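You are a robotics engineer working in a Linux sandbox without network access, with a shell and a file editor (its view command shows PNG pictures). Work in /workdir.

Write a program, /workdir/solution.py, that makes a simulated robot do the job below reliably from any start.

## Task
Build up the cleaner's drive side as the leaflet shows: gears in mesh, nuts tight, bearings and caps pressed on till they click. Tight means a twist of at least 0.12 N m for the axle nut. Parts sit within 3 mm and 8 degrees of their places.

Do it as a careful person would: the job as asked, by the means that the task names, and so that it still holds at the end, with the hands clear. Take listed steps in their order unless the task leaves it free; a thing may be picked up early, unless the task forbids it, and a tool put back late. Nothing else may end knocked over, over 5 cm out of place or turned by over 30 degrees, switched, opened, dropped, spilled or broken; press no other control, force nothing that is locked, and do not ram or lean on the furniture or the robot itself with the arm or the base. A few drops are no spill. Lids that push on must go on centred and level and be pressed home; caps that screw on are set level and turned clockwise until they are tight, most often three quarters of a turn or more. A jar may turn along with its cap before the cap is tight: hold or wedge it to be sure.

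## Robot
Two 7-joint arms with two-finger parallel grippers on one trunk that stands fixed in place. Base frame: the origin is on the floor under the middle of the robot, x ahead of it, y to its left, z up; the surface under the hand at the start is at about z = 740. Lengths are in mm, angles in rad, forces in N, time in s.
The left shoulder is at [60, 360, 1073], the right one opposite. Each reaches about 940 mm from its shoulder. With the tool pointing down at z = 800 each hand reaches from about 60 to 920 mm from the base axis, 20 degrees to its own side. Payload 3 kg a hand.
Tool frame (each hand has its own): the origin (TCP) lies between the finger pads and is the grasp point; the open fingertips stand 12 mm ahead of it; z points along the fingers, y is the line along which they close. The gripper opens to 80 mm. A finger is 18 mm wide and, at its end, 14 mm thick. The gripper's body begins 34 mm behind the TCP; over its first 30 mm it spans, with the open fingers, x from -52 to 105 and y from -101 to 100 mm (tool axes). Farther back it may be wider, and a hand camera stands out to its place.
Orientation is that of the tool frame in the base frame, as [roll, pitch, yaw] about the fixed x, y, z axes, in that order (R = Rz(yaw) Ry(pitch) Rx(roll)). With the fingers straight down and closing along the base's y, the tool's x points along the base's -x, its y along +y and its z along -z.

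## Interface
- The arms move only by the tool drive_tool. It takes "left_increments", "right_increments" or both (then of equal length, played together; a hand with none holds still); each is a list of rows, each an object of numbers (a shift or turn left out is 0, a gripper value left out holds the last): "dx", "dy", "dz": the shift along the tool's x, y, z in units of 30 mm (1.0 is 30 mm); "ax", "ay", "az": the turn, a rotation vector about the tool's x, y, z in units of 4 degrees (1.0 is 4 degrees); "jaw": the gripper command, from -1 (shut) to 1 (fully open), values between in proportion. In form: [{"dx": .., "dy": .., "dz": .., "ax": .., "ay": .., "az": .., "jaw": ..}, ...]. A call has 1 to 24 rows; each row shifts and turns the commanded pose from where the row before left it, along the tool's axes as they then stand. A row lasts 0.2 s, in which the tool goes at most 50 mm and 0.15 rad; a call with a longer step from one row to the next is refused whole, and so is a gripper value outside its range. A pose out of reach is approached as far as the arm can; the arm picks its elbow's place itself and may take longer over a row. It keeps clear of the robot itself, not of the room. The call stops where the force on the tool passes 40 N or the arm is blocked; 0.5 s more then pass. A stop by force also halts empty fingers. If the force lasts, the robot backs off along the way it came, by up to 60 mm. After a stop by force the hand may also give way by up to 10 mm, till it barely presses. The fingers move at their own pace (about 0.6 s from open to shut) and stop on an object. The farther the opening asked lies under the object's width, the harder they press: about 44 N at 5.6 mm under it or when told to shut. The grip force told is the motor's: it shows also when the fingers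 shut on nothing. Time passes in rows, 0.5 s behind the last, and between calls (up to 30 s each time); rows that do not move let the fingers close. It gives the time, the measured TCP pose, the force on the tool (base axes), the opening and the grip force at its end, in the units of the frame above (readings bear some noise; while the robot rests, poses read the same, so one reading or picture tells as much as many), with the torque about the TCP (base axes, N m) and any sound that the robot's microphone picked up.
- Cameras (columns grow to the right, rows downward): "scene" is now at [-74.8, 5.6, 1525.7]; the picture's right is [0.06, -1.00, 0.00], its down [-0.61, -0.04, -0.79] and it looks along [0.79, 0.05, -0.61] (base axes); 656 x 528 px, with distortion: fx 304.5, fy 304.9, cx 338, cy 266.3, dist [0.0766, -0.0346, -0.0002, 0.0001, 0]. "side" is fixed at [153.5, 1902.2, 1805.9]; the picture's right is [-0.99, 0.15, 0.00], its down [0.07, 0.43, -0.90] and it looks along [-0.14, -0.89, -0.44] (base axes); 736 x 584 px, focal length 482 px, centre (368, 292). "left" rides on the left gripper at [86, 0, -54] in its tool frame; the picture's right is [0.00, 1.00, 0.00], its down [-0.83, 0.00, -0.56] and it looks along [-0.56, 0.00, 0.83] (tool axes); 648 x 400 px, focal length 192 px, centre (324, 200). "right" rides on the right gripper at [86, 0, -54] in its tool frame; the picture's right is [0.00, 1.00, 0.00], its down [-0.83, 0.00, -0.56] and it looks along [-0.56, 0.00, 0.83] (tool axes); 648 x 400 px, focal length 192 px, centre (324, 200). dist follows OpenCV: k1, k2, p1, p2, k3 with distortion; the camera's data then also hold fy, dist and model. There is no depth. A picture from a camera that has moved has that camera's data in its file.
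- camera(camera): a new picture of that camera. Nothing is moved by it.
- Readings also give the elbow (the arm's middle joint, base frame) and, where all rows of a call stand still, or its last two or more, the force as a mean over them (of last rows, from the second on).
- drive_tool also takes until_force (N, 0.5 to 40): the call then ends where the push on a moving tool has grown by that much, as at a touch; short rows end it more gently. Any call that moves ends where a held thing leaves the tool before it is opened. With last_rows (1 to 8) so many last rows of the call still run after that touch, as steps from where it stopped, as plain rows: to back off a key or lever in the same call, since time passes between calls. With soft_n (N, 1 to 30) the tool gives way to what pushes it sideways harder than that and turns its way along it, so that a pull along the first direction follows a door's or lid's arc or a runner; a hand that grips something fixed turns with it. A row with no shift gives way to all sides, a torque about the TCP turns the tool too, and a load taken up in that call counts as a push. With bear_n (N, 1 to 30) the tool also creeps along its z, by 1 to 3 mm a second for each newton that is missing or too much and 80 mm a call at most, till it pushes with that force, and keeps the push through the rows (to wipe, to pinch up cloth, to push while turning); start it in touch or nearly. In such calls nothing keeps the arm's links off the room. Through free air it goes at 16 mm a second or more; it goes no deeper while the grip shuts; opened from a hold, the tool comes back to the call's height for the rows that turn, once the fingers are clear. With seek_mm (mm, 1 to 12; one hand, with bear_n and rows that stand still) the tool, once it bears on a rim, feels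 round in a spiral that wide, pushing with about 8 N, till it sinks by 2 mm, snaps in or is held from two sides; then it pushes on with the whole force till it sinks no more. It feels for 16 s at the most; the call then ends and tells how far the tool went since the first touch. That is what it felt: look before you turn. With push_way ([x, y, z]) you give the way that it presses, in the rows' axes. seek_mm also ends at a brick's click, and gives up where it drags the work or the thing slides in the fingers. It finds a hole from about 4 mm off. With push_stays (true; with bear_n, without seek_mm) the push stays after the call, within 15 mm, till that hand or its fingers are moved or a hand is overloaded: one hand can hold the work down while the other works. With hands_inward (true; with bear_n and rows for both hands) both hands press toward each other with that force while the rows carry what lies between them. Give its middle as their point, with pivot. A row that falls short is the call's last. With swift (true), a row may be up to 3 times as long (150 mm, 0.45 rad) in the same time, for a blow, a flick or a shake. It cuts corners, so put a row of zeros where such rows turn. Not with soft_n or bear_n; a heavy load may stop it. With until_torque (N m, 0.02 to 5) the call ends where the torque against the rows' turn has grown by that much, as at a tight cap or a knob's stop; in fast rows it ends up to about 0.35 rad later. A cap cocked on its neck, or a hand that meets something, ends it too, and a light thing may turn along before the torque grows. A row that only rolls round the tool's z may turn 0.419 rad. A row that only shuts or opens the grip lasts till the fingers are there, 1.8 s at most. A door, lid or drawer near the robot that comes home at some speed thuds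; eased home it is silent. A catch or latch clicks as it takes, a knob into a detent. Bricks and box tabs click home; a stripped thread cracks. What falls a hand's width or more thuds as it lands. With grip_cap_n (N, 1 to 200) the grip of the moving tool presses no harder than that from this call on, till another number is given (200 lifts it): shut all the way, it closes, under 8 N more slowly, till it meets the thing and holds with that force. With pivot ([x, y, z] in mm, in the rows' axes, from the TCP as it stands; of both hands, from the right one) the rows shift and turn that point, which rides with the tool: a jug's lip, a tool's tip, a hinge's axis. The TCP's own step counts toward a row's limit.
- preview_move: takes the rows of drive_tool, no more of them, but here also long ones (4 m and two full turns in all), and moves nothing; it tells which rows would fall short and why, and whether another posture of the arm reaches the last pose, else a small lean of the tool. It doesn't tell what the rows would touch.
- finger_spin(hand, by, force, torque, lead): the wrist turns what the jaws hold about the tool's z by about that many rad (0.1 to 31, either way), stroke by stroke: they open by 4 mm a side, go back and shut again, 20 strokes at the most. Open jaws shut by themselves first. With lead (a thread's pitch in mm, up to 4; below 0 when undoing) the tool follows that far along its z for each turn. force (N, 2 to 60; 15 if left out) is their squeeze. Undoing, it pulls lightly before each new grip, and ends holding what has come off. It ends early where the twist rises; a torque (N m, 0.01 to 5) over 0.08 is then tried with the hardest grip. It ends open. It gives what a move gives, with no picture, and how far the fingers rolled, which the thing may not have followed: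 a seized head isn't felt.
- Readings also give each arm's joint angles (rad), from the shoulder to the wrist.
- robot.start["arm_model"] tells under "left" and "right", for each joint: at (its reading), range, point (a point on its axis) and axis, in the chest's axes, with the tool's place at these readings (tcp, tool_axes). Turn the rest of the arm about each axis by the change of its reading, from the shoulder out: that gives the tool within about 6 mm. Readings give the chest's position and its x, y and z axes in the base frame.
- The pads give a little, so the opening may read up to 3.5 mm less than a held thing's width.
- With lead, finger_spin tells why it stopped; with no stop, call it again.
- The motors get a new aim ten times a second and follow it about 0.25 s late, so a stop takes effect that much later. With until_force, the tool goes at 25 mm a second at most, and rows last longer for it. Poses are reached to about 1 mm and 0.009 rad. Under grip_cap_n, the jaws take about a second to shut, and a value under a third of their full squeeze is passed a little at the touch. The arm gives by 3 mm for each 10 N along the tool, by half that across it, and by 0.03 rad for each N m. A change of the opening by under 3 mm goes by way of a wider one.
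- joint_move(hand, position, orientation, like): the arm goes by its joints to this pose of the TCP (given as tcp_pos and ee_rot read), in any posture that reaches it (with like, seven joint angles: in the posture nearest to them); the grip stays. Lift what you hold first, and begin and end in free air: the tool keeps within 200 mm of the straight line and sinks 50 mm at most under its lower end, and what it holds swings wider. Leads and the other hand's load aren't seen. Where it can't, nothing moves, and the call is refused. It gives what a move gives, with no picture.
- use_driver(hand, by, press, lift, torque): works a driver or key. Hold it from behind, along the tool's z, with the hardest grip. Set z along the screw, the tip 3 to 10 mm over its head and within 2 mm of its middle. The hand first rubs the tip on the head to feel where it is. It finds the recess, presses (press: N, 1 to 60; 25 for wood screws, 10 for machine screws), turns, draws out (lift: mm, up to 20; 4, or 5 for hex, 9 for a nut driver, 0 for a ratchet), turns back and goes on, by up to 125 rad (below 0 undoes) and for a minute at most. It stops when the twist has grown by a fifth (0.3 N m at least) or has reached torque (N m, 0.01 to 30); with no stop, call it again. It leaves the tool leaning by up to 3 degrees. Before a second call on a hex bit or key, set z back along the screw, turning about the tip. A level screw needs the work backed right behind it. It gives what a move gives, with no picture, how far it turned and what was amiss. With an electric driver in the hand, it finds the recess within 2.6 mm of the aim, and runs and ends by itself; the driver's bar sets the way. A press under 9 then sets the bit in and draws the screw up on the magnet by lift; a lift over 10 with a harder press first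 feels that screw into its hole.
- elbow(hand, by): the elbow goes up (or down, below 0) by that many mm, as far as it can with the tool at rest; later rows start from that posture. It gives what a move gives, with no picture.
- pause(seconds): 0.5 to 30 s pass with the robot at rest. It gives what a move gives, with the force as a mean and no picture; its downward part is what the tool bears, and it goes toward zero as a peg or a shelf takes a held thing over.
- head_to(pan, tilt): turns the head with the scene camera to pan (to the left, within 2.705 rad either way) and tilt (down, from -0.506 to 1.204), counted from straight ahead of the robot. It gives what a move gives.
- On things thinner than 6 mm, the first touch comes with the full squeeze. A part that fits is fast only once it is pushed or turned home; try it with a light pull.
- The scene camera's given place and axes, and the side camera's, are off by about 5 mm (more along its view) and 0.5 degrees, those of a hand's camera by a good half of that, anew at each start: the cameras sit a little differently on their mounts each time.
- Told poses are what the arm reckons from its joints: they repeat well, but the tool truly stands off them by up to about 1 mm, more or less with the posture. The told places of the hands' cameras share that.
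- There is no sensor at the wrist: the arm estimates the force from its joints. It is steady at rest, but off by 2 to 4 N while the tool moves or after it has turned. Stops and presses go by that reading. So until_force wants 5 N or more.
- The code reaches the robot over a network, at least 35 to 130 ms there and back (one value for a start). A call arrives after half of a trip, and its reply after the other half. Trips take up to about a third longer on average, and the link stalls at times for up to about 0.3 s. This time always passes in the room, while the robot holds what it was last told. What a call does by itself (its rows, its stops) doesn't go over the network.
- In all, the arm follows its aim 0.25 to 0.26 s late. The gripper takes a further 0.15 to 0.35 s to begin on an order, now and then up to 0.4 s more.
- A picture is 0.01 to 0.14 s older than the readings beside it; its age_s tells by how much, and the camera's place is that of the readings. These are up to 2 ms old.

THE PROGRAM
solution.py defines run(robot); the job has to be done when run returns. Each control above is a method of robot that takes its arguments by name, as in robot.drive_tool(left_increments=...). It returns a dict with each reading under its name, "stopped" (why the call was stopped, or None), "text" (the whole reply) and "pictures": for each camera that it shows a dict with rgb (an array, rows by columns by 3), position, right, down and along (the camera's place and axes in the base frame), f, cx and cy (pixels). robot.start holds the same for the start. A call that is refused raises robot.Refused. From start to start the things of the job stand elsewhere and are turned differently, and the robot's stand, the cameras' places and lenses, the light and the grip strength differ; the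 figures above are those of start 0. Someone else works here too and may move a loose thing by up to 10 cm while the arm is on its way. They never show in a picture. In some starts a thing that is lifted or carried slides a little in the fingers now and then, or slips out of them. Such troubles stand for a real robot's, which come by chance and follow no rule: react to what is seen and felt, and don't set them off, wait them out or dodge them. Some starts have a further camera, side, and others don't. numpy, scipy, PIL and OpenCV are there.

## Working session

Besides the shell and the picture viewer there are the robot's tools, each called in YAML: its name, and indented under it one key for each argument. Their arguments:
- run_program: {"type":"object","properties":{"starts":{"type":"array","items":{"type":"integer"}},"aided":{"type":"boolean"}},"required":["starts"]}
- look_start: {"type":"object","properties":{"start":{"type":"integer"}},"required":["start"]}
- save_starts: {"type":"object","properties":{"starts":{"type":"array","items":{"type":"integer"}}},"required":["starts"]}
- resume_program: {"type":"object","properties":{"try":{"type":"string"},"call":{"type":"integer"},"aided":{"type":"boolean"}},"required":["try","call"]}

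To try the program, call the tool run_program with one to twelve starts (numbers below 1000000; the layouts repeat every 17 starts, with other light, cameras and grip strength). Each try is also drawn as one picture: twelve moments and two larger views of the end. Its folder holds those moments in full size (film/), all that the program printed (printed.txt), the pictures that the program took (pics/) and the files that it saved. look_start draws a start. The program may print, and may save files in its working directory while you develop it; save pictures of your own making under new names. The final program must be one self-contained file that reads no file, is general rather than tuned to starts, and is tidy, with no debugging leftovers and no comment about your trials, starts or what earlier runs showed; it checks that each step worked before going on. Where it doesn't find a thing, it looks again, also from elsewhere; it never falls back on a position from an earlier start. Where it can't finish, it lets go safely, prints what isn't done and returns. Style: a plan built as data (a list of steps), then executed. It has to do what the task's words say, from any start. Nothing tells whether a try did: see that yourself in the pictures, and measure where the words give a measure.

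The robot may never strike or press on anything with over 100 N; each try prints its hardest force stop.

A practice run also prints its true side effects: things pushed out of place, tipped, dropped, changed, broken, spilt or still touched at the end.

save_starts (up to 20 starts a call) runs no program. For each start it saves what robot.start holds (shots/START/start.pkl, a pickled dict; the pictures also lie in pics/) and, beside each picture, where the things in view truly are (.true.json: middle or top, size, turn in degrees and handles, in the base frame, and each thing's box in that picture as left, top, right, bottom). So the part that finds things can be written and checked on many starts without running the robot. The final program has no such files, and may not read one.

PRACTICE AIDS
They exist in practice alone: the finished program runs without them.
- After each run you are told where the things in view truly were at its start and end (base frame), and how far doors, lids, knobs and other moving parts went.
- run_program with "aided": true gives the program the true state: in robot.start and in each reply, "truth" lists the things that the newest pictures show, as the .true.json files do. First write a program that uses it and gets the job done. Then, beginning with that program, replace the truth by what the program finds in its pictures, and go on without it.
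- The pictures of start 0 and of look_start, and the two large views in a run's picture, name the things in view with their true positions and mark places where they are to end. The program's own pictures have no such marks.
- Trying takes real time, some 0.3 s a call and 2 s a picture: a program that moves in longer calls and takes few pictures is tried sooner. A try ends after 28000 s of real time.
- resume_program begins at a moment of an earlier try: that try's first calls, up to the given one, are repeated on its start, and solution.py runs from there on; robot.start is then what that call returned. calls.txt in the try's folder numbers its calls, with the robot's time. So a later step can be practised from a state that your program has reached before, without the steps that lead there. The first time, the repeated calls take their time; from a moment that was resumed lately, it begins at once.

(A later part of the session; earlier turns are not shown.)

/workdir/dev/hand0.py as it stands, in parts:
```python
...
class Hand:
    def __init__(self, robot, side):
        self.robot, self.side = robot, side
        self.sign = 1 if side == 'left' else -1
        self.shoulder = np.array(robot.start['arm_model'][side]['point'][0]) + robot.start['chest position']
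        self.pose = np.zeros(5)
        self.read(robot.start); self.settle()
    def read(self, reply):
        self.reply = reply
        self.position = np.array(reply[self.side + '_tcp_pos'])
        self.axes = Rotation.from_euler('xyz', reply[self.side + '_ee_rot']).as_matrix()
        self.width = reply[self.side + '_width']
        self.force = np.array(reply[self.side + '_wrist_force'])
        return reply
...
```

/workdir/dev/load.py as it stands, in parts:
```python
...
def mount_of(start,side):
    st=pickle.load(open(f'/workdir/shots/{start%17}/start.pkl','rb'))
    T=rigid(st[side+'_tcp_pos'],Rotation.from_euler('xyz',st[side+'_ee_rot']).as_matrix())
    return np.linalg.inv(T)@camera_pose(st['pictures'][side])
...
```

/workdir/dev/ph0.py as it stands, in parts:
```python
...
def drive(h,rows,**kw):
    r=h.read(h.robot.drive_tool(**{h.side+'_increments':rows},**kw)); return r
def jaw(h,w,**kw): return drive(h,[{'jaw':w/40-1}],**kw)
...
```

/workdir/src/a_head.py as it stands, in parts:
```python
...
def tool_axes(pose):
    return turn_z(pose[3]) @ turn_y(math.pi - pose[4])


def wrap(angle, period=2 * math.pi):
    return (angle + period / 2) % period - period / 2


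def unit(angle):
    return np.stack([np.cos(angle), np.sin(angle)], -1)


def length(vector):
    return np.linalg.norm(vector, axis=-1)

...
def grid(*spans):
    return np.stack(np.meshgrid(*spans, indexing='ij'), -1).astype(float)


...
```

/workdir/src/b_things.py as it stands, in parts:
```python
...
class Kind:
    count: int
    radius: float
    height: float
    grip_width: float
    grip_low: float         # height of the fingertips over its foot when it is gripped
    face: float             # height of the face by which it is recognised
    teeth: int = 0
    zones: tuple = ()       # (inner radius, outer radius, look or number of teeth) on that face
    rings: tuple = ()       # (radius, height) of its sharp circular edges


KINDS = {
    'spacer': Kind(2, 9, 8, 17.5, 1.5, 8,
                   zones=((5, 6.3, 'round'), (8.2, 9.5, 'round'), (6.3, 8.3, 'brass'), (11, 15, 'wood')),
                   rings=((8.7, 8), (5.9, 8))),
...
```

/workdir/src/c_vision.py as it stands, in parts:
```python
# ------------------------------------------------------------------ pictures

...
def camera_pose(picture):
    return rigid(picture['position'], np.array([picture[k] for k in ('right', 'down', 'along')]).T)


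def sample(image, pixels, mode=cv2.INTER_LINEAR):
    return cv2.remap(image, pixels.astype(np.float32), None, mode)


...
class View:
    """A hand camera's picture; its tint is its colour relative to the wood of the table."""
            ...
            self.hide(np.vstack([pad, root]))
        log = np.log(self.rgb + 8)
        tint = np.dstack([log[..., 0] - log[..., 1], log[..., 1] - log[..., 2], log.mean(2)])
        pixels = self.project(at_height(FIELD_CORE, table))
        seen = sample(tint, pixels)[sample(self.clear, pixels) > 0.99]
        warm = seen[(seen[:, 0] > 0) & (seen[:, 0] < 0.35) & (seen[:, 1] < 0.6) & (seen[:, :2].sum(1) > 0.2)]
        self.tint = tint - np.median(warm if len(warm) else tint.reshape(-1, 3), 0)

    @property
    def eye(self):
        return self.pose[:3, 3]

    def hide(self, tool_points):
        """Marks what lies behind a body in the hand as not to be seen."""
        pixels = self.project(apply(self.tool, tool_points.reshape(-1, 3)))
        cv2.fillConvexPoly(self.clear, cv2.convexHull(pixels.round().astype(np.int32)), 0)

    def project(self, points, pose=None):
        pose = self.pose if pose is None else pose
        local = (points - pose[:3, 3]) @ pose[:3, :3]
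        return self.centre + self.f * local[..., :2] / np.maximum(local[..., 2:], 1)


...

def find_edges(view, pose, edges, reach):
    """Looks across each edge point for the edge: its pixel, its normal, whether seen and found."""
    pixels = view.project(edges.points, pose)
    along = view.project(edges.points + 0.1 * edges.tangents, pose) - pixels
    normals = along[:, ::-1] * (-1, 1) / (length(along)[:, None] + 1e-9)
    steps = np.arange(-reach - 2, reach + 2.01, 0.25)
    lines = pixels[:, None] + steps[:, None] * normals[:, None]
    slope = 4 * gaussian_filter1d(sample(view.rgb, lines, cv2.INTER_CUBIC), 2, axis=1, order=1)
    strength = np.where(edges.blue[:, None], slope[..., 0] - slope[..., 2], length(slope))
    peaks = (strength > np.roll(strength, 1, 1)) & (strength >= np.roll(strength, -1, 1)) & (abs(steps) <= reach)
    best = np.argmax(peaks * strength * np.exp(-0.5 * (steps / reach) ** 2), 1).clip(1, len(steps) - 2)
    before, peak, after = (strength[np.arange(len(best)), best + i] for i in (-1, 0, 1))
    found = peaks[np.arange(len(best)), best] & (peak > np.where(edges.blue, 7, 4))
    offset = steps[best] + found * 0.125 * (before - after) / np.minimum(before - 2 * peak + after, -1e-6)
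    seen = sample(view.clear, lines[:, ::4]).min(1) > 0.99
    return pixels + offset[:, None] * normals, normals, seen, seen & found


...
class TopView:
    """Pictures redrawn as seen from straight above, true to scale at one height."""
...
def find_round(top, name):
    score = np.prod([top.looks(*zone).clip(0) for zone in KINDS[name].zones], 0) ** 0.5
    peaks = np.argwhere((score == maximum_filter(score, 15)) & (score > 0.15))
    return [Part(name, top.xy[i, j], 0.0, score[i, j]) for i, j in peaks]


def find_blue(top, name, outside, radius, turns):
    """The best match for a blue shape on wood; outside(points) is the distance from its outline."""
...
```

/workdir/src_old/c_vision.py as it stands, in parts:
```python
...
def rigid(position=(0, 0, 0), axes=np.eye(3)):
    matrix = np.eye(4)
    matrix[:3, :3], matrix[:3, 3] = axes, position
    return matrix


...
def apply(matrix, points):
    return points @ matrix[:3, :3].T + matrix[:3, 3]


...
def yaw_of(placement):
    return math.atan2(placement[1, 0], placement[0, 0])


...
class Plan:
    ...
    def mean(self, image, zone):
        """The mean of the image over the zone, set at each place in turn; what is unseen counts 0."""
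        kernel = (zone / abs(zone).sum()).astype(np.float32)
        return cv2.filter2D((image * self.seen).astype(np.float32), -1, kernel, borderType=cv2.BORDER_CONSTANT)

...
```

View /workdir/pics/a.png

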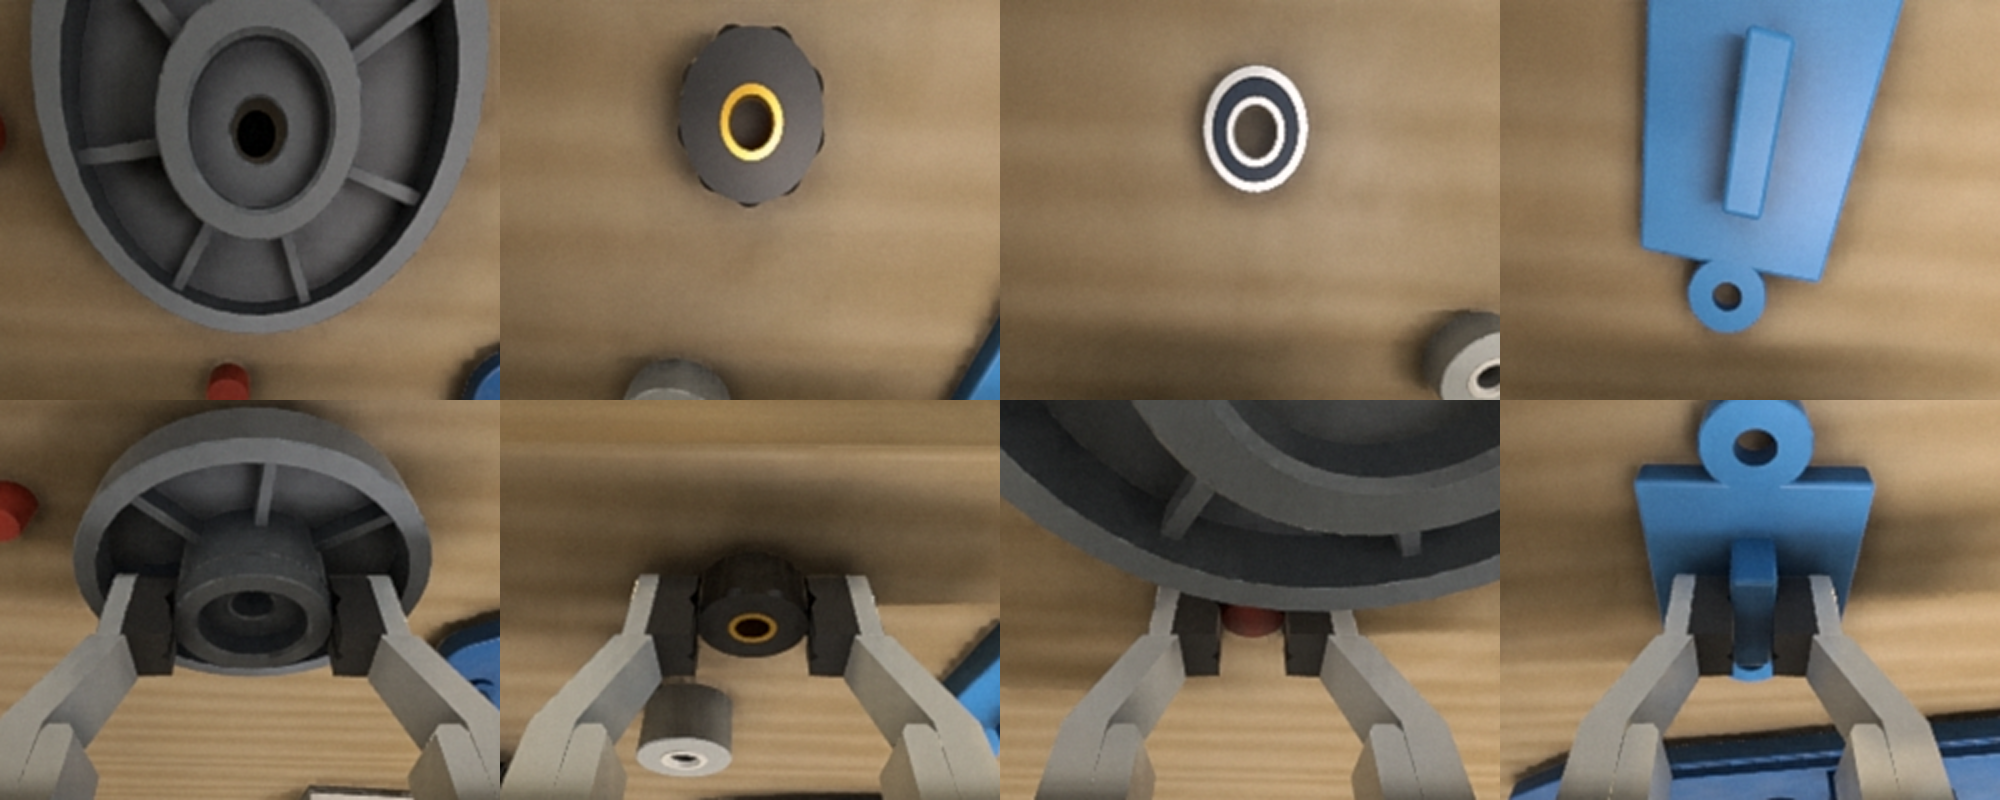

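```bash
cd /workdir; cat > src/d_hand.py <<'E'
# ------------------------------------------------------------------ the hands

TABLE_GUESS = 740
TIP = 12                    # from the TCP to the fingertips
CRUISE = 100                # height of the empty hand's TCP over the table, clear of all parts
EASY_STRETCH, FULL_STRETCH = 700, 716


class Trouble(Exception):
    """Something did not go as planned, and is to be tried again."""


class Slipped(Trouble):
    """What the hand held has left it."""


def box_points(x, y, z):
    """Points on the sides and the leading face of a box, given by its spans in the tool's axes."""
    points = grid(*(np.linspace(a, b, math.ceil(abs(b - a) / step) + 1) for (a, b), step in zip((x, y, z), (6, 6, 12))))
    return np.vstack([face.reshape(-1, 3) for face in
                      (points[[0, -1]], points[:, [0, -1]], points[1:-1, 1:-1, :1])])


HAND_BODY = np.vstack([box_points((-23, 23), (-101, 101), (-34, -58)), box_points((-52, -22), (-19, 19), (-46, -70)),
                       box_points((75, 105), (-22, 22), (-48, -72)), box_points((-48, 48), (-48, 48), (-95, -107))])


def hand_points(opening):
    fingers = [box_points((-half, half), (side * opening / 2, side * (opening / 2 + thick)), (z, z))
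               for z, half, thick in ((12, 9, 14), (4, 9, 14), (-4, 9.5, 16), (-12, 10, 19), (-20, 11, 23), (-28, 12, 27))
               for side in (-1, 1)]
    return np.vstack([HAND_BODY, *fingers])


def tool_placement(pose):
    return rigid(pose[:3], tool_axes(pose))


@dataclass
class Load:
    part: Part
    placement: np.ndarray   # of the part's foot, in the tool's axes
    width: float


class Hand:
    def __init__(self, robot, side):
        self.robot, self.side = robot, side
        self.sign = 1 if side == 'left' else -1
        arm = robot.start['arm_model'][side]
        self.shoulder = np.add(arm['point'][0], robot.start['chest position'])
        self.yaw_range = -arm['range'][6][1] + 0.2, -arm['range'][6][0] - 0.2
        self.rest = np.array([480, self.sign * 430, 1020, 0, 0.0])
        self.table, self.correction, self.load = TABLE_GUESS, np.zeros(6), None
        self.pose = np.zeros(5)
        self.read(robot.start)
        self.settle()
        self.told_mount = np.linalg.inv(self.tool) @ camera_pose(robot.start['pictures'][side])

    def read(self, reply):
        self.reply = reply
        axes = Rotation.from_euler('xyz', reply[self.side + '_ee_rot']).as_matrix()
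        self.tool = rigid(reply[self.side + '_tcp_pos'], axes)
        self.width = reply[self.side + '_width']
        self.force = np.array(reply[self.side + '_wrist_force'])
        if self.load and self.width < self.load.width - 4:
            raise Slipped(f'the {self.load.part.name} slipped from the fingers')
        return reply

    @property
    def position(self):
        return self.tool[:3, 3]

    def settle(self):
        """Takes the pose that is measured as the one that is commanded."""
        x, y, z = self.tool[:3, :3].T
        yaw = self.pose[3] + wrap(math.atan2(-y[0], y[1]) - self.pose[3])
        self.pose, self.aim = np.array([*self.position, yaw, math.atan2(-x[2], -z[2])]), self.tool

    def heading(self, xy):
        return math.atan2(xy[1] - self.shoulder[1], xy[0] - self.shoulder[0])

    def stretch(self, pose):
        """The distance from the shoulder to the wrist."""
        along = tool_axes(pose)[:, 2]
        span = pose[:3] - 207 * along - self.shoulder
        return math.hypot(span @ along, length(np.cross(span, along)) - 88)

    def reaches(self, pose, stretch=EASY_STRETCH):
        turn = pose[3] - self.heading(pose)
        return self.stretch(pose) <= stretch and self.yaw_range[0] <= turn <= self.yaw_range[1]

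    def reaches_down(self, xy):
        return self.reaches(np.array([*xy, self.table + 14, self.heading(xy), 0]))

    def yaws(self, xy, first=0.0, period=math.pi / 18):
        """The yaws first + k * period to which the wrist can turn at a place."""
        low, high = np.add(self.yaw_range, self.heading(xy))
        return np.arange(low + (first - low) % period, high, period)

    def within_reach(self, pose):
        """The pose, drawn toward the shoulder as far as need be."""
        pose = np.array(pose, float)
        while self.stretch(pose) > EASY_STRETCH:
            pose[:2] -= 4 * unit(self.heading(pose))
        return pose

    def points(self, opening=None):
        """Points on the hand and on what it holds, in the tool's axes."""
        points = hand_points(self.width if opening is None else opening)
        if self.load:
            points = np.vstack([points, apply(self.load.placement, part_points(self.load.part.name))])
        return points

    def drive(self, rows, **options):
        reply = self.robot.drive_tool(**{self.side + '_increments': rows}, **options)
        print('   ', self.side[0], reply['clock'], np.subtract(reply[self.side + '_tcp_pos'], (0, 0, self.table)), np.degrees(self.pose[3:]).round(1), 'f', reply[self.side + '_wrist_force'], 'w', reply[self.side + '_width'], options or '', extra(reply)) #D
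        try:
            return self.read(reply)
        finally:
            if reply['stopped'] or 'bear_n' in options or length(self.position - self.pose[:3]) > 4:
                self.settle()

    def rows_to(self, goal, step):
        change = goal - self.pose
        count = max(1, math.ceil(length(change[:3]) / step), math.ceil(length(change[3:]) / 0.13))
        return [self.pose + change * (i + 1) / count for i in range(count)]

    def follow(self, poses, jaw=None, **options):
        """Goes through the poses; tells whether it got to the last without being stopped."""
        for first in range(0, len(poses), 24):
            rows = []
            for pose in poses[first:first + 24]:
                change = np.linalg.inv(self.aim) @ tool_placement(pose)
                values = [*change[:3, 3] / 30, *Rotation.from_matrix(change[:3, :3]).as_rotvec(degrees=True) / 4]
                rows.append(dict(zip(('dx', 'dy', 'dz', 'ax', 'ay', 'az'), map(float, values))))
                self.aim, self.pose = tool_placement(pose), pose
            if jaw is not None:
                rows[0]['jaw'] = float(min(jaw, 80) / 40 - 1)
            if self.drive(rows, **options)['stopped']:
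                return False
        return True

    def move(self, goal, step=45, jaw=None):
        goal = np.array(goal, float)
        if not self.follow(self.rows_to(goal, step) + [goal], jaw) or length(self.position - goal[:3]) > 4:
            raise Trouble(f'the {self.side} hand was held up on its way')

    def at_height(self, z):
        return np.array([*self.pose[:2], z, *self.pose[3:]])

    def rise(self, z, step=30):
        self.move(self.at_height(z), step)

    def lower(self, z, force):
        """Goes straight down to z, or till it feels the force; tells how far it stays over z."""
        self.follow(self.rows_to(self.at_height(z), 4), until_force=force)
        return self.position[2] - z

    def line_up(self, point, target):
        """Brings a point that is given in the tool's axes as exactly over the target as the arm can."""
        for _ in range(5):
            miss = target - apply(self.tool, point)[:2]
            if abs(miss).max() < 0.55:
                break
            self.move([*(self.pose[:2] + 0.7 * miss), *self.pose[2:]])
        print('  lined up', target - apply(self.tool, point)[:2]) #D

    def jaw(self, opening):
        self.drive([{'jaw': float(min(opening, 80) / 40 - 1)}])

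    def release(self, by=7):
        self.load = None
        self.jaw(self.width + by)

    def look(self):
        picture = self.robot.camera(camera=self.side)['pictures'][self.side]
        keep(self, picture) #D
        return View(picture, self.told_mount, self.correction, self.width, self.table)


E
python - <<'E'
s=open('/workdir/src/c_vision.py').read()
s=s.replace('''def find_edges(view''','''def part_points(name):
    """Points on the underside and the top of a part."""
    kind = KINDS[name]
    radii = np.linspace(kind.radius, 0, math.ceil(kind.radius / 8), endpoint=False)
    disc = (radii[:, None, None] * unit(np.linspace(0, 2 * math.pi, 24, endpoint=False))).reshape(-1, 2)
    return np.vstack([at_height(disc, 0), at_height(disc, kind.face)])


def find_edges(view''')
s+='''def find_parts(views, area, table):
    """The parts that stand on the table within the area; where two kinds match, the better one."""
    tops = {face: TopView(views, area, table + face) for face in {kind.face for kind in KINDS.values()}}
    found = [part for name, kind in KINDS.items() if kind.zones for part in find_round(tops[kind.face], name)]
    found.append(find_blue(TopView(views, area, table + KINDS['cover'].face, 2), 'cover', outside_cover, 54, 24))
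    parts = []
    for part in sorted(found, key=lambda p: -p.score):
        if part.score > (0.6 if part.name in ('cover', 'large gear') else 0.4) and all(
                length(part.xy - other.xy) > KINDS[part.name].core + KINDS[other.name].core for other in parts):
            parts.append(part)
    return parts


def pattern_yaw(view, placement, radii, z, fold):
    """The yaw of a bright pattern that is repeated fold times round a part, and its contrast."""
    angles = np.linspace(0, 2 * math.pi, 360, endpoint=False)
    points = at_height(np.multiply.outer(np.linspace(*radii, 5), unit(angles)), z)
    pixels = view.project(apply(placement, points))
    seen = sample(view.clear, pixels) > 0.99
    light = sample(view.tint[..., 2], pixels)
    wave = np.sum((light - light[seen].mean()) * seen * np.exp(1j * fold * angles)) / max(seen.sum(), 1)
    return yaw_of(placement) + np.angle(wave) / fold, abs(wave)


'''
open('/workdir/src/c_vision.py','w').write(s)
s=open('/workdir/src/b_things.py').read()
s=s.replace('''

KINDS = {''','''
    @property
    def core(self):
        """The radius within which no other part can stand."""
        return self.radius - 3 if self.zones else 24


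KINDS = {''').replace("sharp circular edges\n\n\n    @property","sharp circular edges\n\n    @property")
open('/workdir/src/b_things.py','w').write(s)
E
cat > dev/shim.py <<'E'
import pickle
np.set_printoptions(suppress=True,linewidth=200,precision=2)
PICS=[]
def extra(reply):
    return ' | '.join(l for l in reply['text'].split('\n') if l and not re.match(r'(clock|left_|right_|chest|head pan|right joints|left joints|stops so far)',l))[:330]
def keep(hand,picture):
    import sys
    f=sys._getframe(2)
    d=dict(picture); d['rgb']=cv2.imencode('.png',d['rgb'])[1] if 0 else None
    d.update(side=hand.side,mount=hand.told_mount,corr=hand.correction.copy(),w=hand.width,table=hand.table,clock=hand.reply['clock'],who=f.f_code.co_name,
      load=hand.load and (hand.load.part.name,hand.load.placement.copy()))
    PICS.append(d); print('  pic',len(PICS)-1,d['who'])
    pickle.dump(PICS,open('pics.pkl','wb'))
E
cat runs/015_start0/pics/*right.json | tail -3; ls runs/015_start0/pics
```

```text
{"position": [496.2, -261.3, 1107.9], "right": [-0.0021, 1.0, -0.0012], "down": [0.8263, 0.0024, 0.5631], "along": [0.5631, 0.0001, -0.8263], "f": 192.1, "cx": 324.0, "cy": 200.0, "age_s": 0.049}{"position": [787.9, -229.2, 851.9], "right": [-0.9977, -0.0685, 0.002], "down": [-0.0555, 0.8248, 0.5627], "along": [-0.0403, 0.5613, -0.8267], "f": 192.1, "cx": 324.0, "cy": 200.0, "age_s": 0.056}{"position": [775.6, -200.6, 932.0], "right": [-0.9873, -0.1583, -0.0012], "down": [-0.1318, 0.8169, 0.5615], "along": [-0.0879, 0.5546, -0.8275], "f": 192.1, "cx": 324.0, "cy": 200.0, "age_s": 0.043}000_left.json
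000_left.png
000_right.json
000_right.png
000_scene.json
000_scene.png
000_side.json
000_side.png
018_right.json
018_right.png
072_right.json
072_right.png
```

```bash
cd /workdir; ls -la . src dev
```

```text
.:
total 68
drwxr-xr-x  9 agent agent  4096 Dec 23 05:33 .
drwxr-xr-x 22 root  root   4096 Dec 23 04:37 ..
-rw-r--r--  1 agent agent 19692 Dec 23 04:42 all_truth.txt
drwxr-xr-x  2 agent agent  4096 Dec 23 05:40 dev
drwxr-xr-x  2 agent agent  4096 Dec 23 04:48 pics
drwxr-xr-x 25 agent agent  4096 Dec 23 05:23 runs
drwxr-xr-x 19 agent agent  4096 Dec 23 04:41 shots
-rw-r--r--  1 agent agent  6077 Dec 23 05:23 solution.py
drwxr-xr-x  2 agent agent  4096 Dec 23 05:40 src
drwxr-xr-x  2 agent agent  4096 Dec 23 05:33 src_old
drwxr-xr-x  3 agent agent  4096 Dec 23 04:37 start0

dev:
total 148
drwxr-xr-x 2 agent agent 4096 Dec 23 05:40 .
drwxr-xr-x 9 agent agent 4096 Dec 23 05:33 ..
-rw-r--r-- 1 agent agent 2371 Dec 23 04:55 ba.pkl
-rw-r--r-- 1 agent agent 4878 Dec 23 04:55 ba.py
-rw-r--r-- 1 agent agent 3786 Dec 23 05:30 ba2.py
-rw-r--r-- 1 agent agent 2558 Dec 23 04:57 base.py
-rw-r--r-- 1 agent agent 4069 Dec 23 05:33 cal.pkl
-rw-r--r-- 1 agent agent 4103 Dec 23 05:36 cal2.pkl
-rw-r--r-- 1 agent agent 1421 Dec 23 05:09 col.py
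-rw-r--r-- 1 agent agent 1145 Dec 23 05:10 e1.py
-rw-r--r-- 1 agent agent 1085 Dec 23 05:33 e2.py
-rw-r--r-- 1 agent agent 1541 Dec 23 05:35 e3.py
-rw-r--r-- 1 agent agent 1123 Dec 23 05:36 e4.py
-rw-r--r-- 1 agent agent  609 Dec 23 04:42 geo.py
-rw-r--r-- 1 agent agent 2802 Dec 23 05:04 hand0.py
-rw-r--r-- 1 agent agent  915 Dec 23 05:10 load.py
-rw-r--r-- 1 agent agent  220 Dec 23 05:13 m1.py
-rw-r--r-- 1 agent agent  490 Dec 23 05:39 m2.py
-rw-r--r-- 1 agent agent  694 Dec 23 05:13 p1.py
-rw-r--r-- 1 agent agent  906 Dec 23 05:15 p2.py
-rw-r--r-- 1 agent agent  854 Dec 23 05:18 p3.py
-rw-r--r-- 1 agent agent  574 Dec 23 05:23 p4.py
-rw-r--r-- 1 agent agent 1694 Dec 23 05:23 ph0.py
-rw-r--r-- 1 agent agent  897 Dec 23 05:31 r1.py
-rw-r--r-- 1 agent agent  712 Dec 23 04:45 rect.py
-rw-r--r-- 1 agent agent  740 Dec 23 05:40 shim.py
-rw-r--r-- 1 agent agent 1110 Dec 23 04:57 t1.py
-rw-r--r-- 1 agent agent  847 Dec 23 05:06 t2.py
-rw-r--r-- 1 agent agent 1054 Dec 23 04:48 v1.py
-rw-r--r-- 1 agent agent 1204 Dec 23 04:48 v2.py
-rw-r--r-- 1 agent agent  463 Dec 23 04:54 v3.py
-rw-r--r-- 1 agent agent  953 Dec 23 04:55 v4.py
-rw-r--r-- 1 agent agent  811 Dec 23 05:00 v5.py
-rw-r--r-- 1 agent agent 2718 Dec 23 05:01 v6.py
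-rw-r--r-- 1 agent agent  720 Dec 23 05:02 v7.py

src:
total 44
drwxr-xr-x 2 agent agent  4096 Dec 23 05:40 .
drwxr-xr-x 9 agent agent  4096 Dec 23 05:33 ..
-rw-r--r-- 1 agent agent  1931 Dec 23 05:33 a_head.py
-rw-r--r-- 1 agent agent  4294 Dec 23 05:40 b_things.py
-rw-r--r-- 1 agent agent 15478 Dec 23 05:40 c_vision.py
-rw-r--r-- 1 agent agent  7812 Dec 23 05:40 d_hand.py
```

```bash
cd /workdir; cat src/a_head.py src/b_things.py
```

```text
"""Builds up the drive side of the cleaner as its leaflet shows.

Lengths are in mm and angles in rad.  Heights of parts and pins count from the table.
A hand's pose is (x, y, z, yaw, pitch): at yaw 0 and pitch 0 the fingers point down and the
camera is on the robot's side; a positive pitch leans the fingers away from the camera.
"""
import itertools
import math
import re
from dataclasses import dataclass, field

import cv2
import numpy as np
from scipy.ndimage import gaussian_filter1d, maximum_filter
from scipy.spatial.transform import Rotation


def turn_z(angle):
    c, s = math.cos(angle), math.sin(angle)
    return np.array([[c, -s, 0], [s, c, 0], [0, 0, 1]])


def turn_y(angle):
    c, s = math.cos(angle), math.sin(angle)
    return np.array([[c, 0, s], [0, 1, 0], [-s, 0, c]])


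def tool_axes(pose):
    return turn_z(pose[3]) @ turn_y(math.pi - pose[4])


def wrap(angle, period=2 * math.pi):
    return (angle + period / 2) % period - period / 2


def unit(angle):
    return np.stack([np.cos(angle), np.sin(angle)], -1)


def length(vector):
    return np.linalg.norm(vector, axis=-1)

def rigid(position=(0, 0, 0), axes=np.eye(3)):
    matrix = np.eye(4)
    matrix[:3, :3], matrix[:3, 3] = axes, position
    return matrix


def nudge(values):
    """The rigid motion given by a shift and a rotation vector."""
    return rigid(values[:3], Rotation.from_rotvec(values[3:6]).as_matrix())


def standing(xy, z, yaw):
    return rigid((*xy, z), turn_z(yaw))


def yaw_of(placement):
    return math.atan2(placement[1, 0], placement[0, 0])


def apply(matrix, points):
    return points @ matrix[:3, :3].T + matrix[:3, 3]


def at_height(xy, z):
    return np.concatenate([xy, np.broadcast_to(z, np.shape(xy)[:-1])[..., None]], -1)


def grid(*spans):
    return np.stack(np.meshgrid(*spans, indexing='ij'), -1).astype(float)


def ramp(value, low, high):
    return np.clip((value - low) / (high - low), 0, 1)


# ------------------------------------------------------------------ the things of the job

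@dataclass(frozen=True)
class Kind:
    count: int
    radius: float
    height: float
    grip_width: float
    grip_low: float         # height of the fingertips over its foot when it is gripped
    face: float             # height of the face by which it is recognised
    teeth: int = 0
    zones: tuple = ()       # (inner radius, outer radius, look or number of teeth) on that face
    rings: tuple = ()       # (radius, height) of its sharp circular edges

    @property
    def core(self):
        """The radius within which no other part can stand."""
        return self.radius - 3 if self.zones else 24


KINDS = {
    'spacer': Kind(2, 9, 8, 17.5, 1.5, 8,
                   zones=((5, 6.3, 'round'), (8.2, 9.5, 'round'), (6.3, 8.3, 'brass'), (11, 15, 'wood')),
                   rings=((8.7, 8), (5.9, 8))),
    'pinion': Kind(1, 17.5, 12, 33, 2, 12, 12,
                   zones=((3.5, 5.5, 'round'), (6.5, 11, 'white'), (13, 16, 12), (20, 24, 'wood')),
                   rings=((11.8, 12), (4.8, 12))),
    'small gear': Kind(1, 22.5, 12, 43.5, 2, 12, 16,
                       zones=((3.5, 5.5, 'round'), (6, 10, 'green'), (12, 16, 'green'), (25, 29, 'wood')),
                       rings=((16.7, 12), (12.8, 12), (5.4, 12))),
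    'large gear': Kind(1, 27.5, 12, 53.5, 2, 12, 20,
                       zones=((3.5, 5.5, 'round'), (6, 14, 'brass'), (16, 21, 'brass'), (30, 34, 'wood')),
                       rings=((21.7, 12), (17.8, 12), (5.4, 12))),
    'wheel': Kind(2, 46, 43, 38, 35, 33, 24,
                  zones=((20, 45, 'grey'), (39.5, 40.5, 'round'), (45, 46.5, 'round'), (49, 56, 'wood')),
                  rings=((45.7, 33), (40, 33), (18.7, 43), (13.6, 43))),
    'bearing': Kind(2, 13, 8, 25.5, 1.5, 8,
                    zones=((6, 12, 'grey'), (7.5, 10.5, 'round'), (12.2, 13.5, 'round'), (15, 19, 'wood')),
                    rings=((12.8, 8), (10.6, 8), (7.1, 8), (5.5, 8))),
    'nut': Kind(2, 14, 15, 26.5, 3, 15,
                zones=((3.8, 6.2, 'round'), (7.5, 12, 'grey'), (8.5, 10.5, 'plain'), (12.8, 14, 'round'),
                       (16, 20, 'wood')),
                rings=((13.3, 15), (5.7, 15), (4.2, 15))),
    'roller': Kind(2, 16.5, 18, 32, 5, 18,
                   zones=((3.8, 5.2, 'round'), (8, 15, 'white'), (9, 13, 'plain'), (15.2, 16.5, 'round'),
                          (19, 24, 'wood')),
                   rings=((15.8, 18), (4.4, 18))),
    'cover': Kind(1, 54, 22, 9, 10, 8),
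    'cap': Kind(4, 8.5, 12, 15.5, 2.5, 12, zones=((0, 7, 'red'), (7.4, 8.6, 'round'), (11, 16, 'wood')),
                rings=((8, 12),)),
}

# The frame's own axes: u along it, toward the small gear, and v across it.
FRAME_OUTLINE = np.array([(180.6, -29.7), (180.6, 29.7), (125.2, 57.5), (-125.2, 57.5),
                          (-180.6, 29.7), (-180.6, -29.7), (-125.2, -57.5), (125.2, -57.5)])
PLATE_FOOT, PLATE_TOP, RIB_TOP, RIB_INSET = 4, 11, 15, 2.3
AXLES = (90.9, 0), (-90.9, 0)
SMALL_PIN, SHAFT, LARGE_PIN = (40.45, 0), (5, 0), (-35.45, 0)
ROLLER_PINS = (163, 0), (-163, 0)
POSTS = (5, 42), (5, -42)
# What stands on the plate, as cylinders: (place, radius, foot, top).
STUDS = [(place, *step) for places, steps in (
    (AXLES, ((4.9, 11, 64), (3.8, 64, 72))),
    ((SMALL_PIN, LARGE_PIN), ((9, 11, 19), (3.9, 19, 33.5))),
    ((SHAFT,), ((11, 11, 19), (3.7, 19, 33.5))),
    (ROLLER_PINS, ((4, 13, 32), (3, 32, 39))),
    (POSTS, ((7.2, 11, 36), (4, 36, 44.5), (3, 44.5, 51))),
) for place in places for step in steps]

COVER_OUTLINE = np.array([(32, -26.7), (32, 26.7), (-32, 26.7), (-32, -26.7)])
COVER_EAR, COVER_EAR_RADIUS, COVER_HOLE_RADIUS = 42, 11.5, 4.5
COVER_HANDLE = np.array([(16.5, -4.5), (16.5, 4.5), (-16.5, 4.5), (-16.5, -4.5)])


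def outside_by(outline, points):
    """How far the points lie outside a convex outline."""
    along = np.roll(outline, -1, 0) - outline
    normals = along[:, ::-1] * (1, -1) / length(along)[:, None]
    return (points @ normals.T - (outline * normals).sum(1)).max(-1)


def outside_frame(points):
    return outside_by(FRAME_OUTLINE, points)


def outside_cover(points):
    return np.minimum(outside_by(COVER_OUTLINE, points), length(abs(points) - (COVER_EAR, 0)) - COVER_EAR_RADIUS)
```

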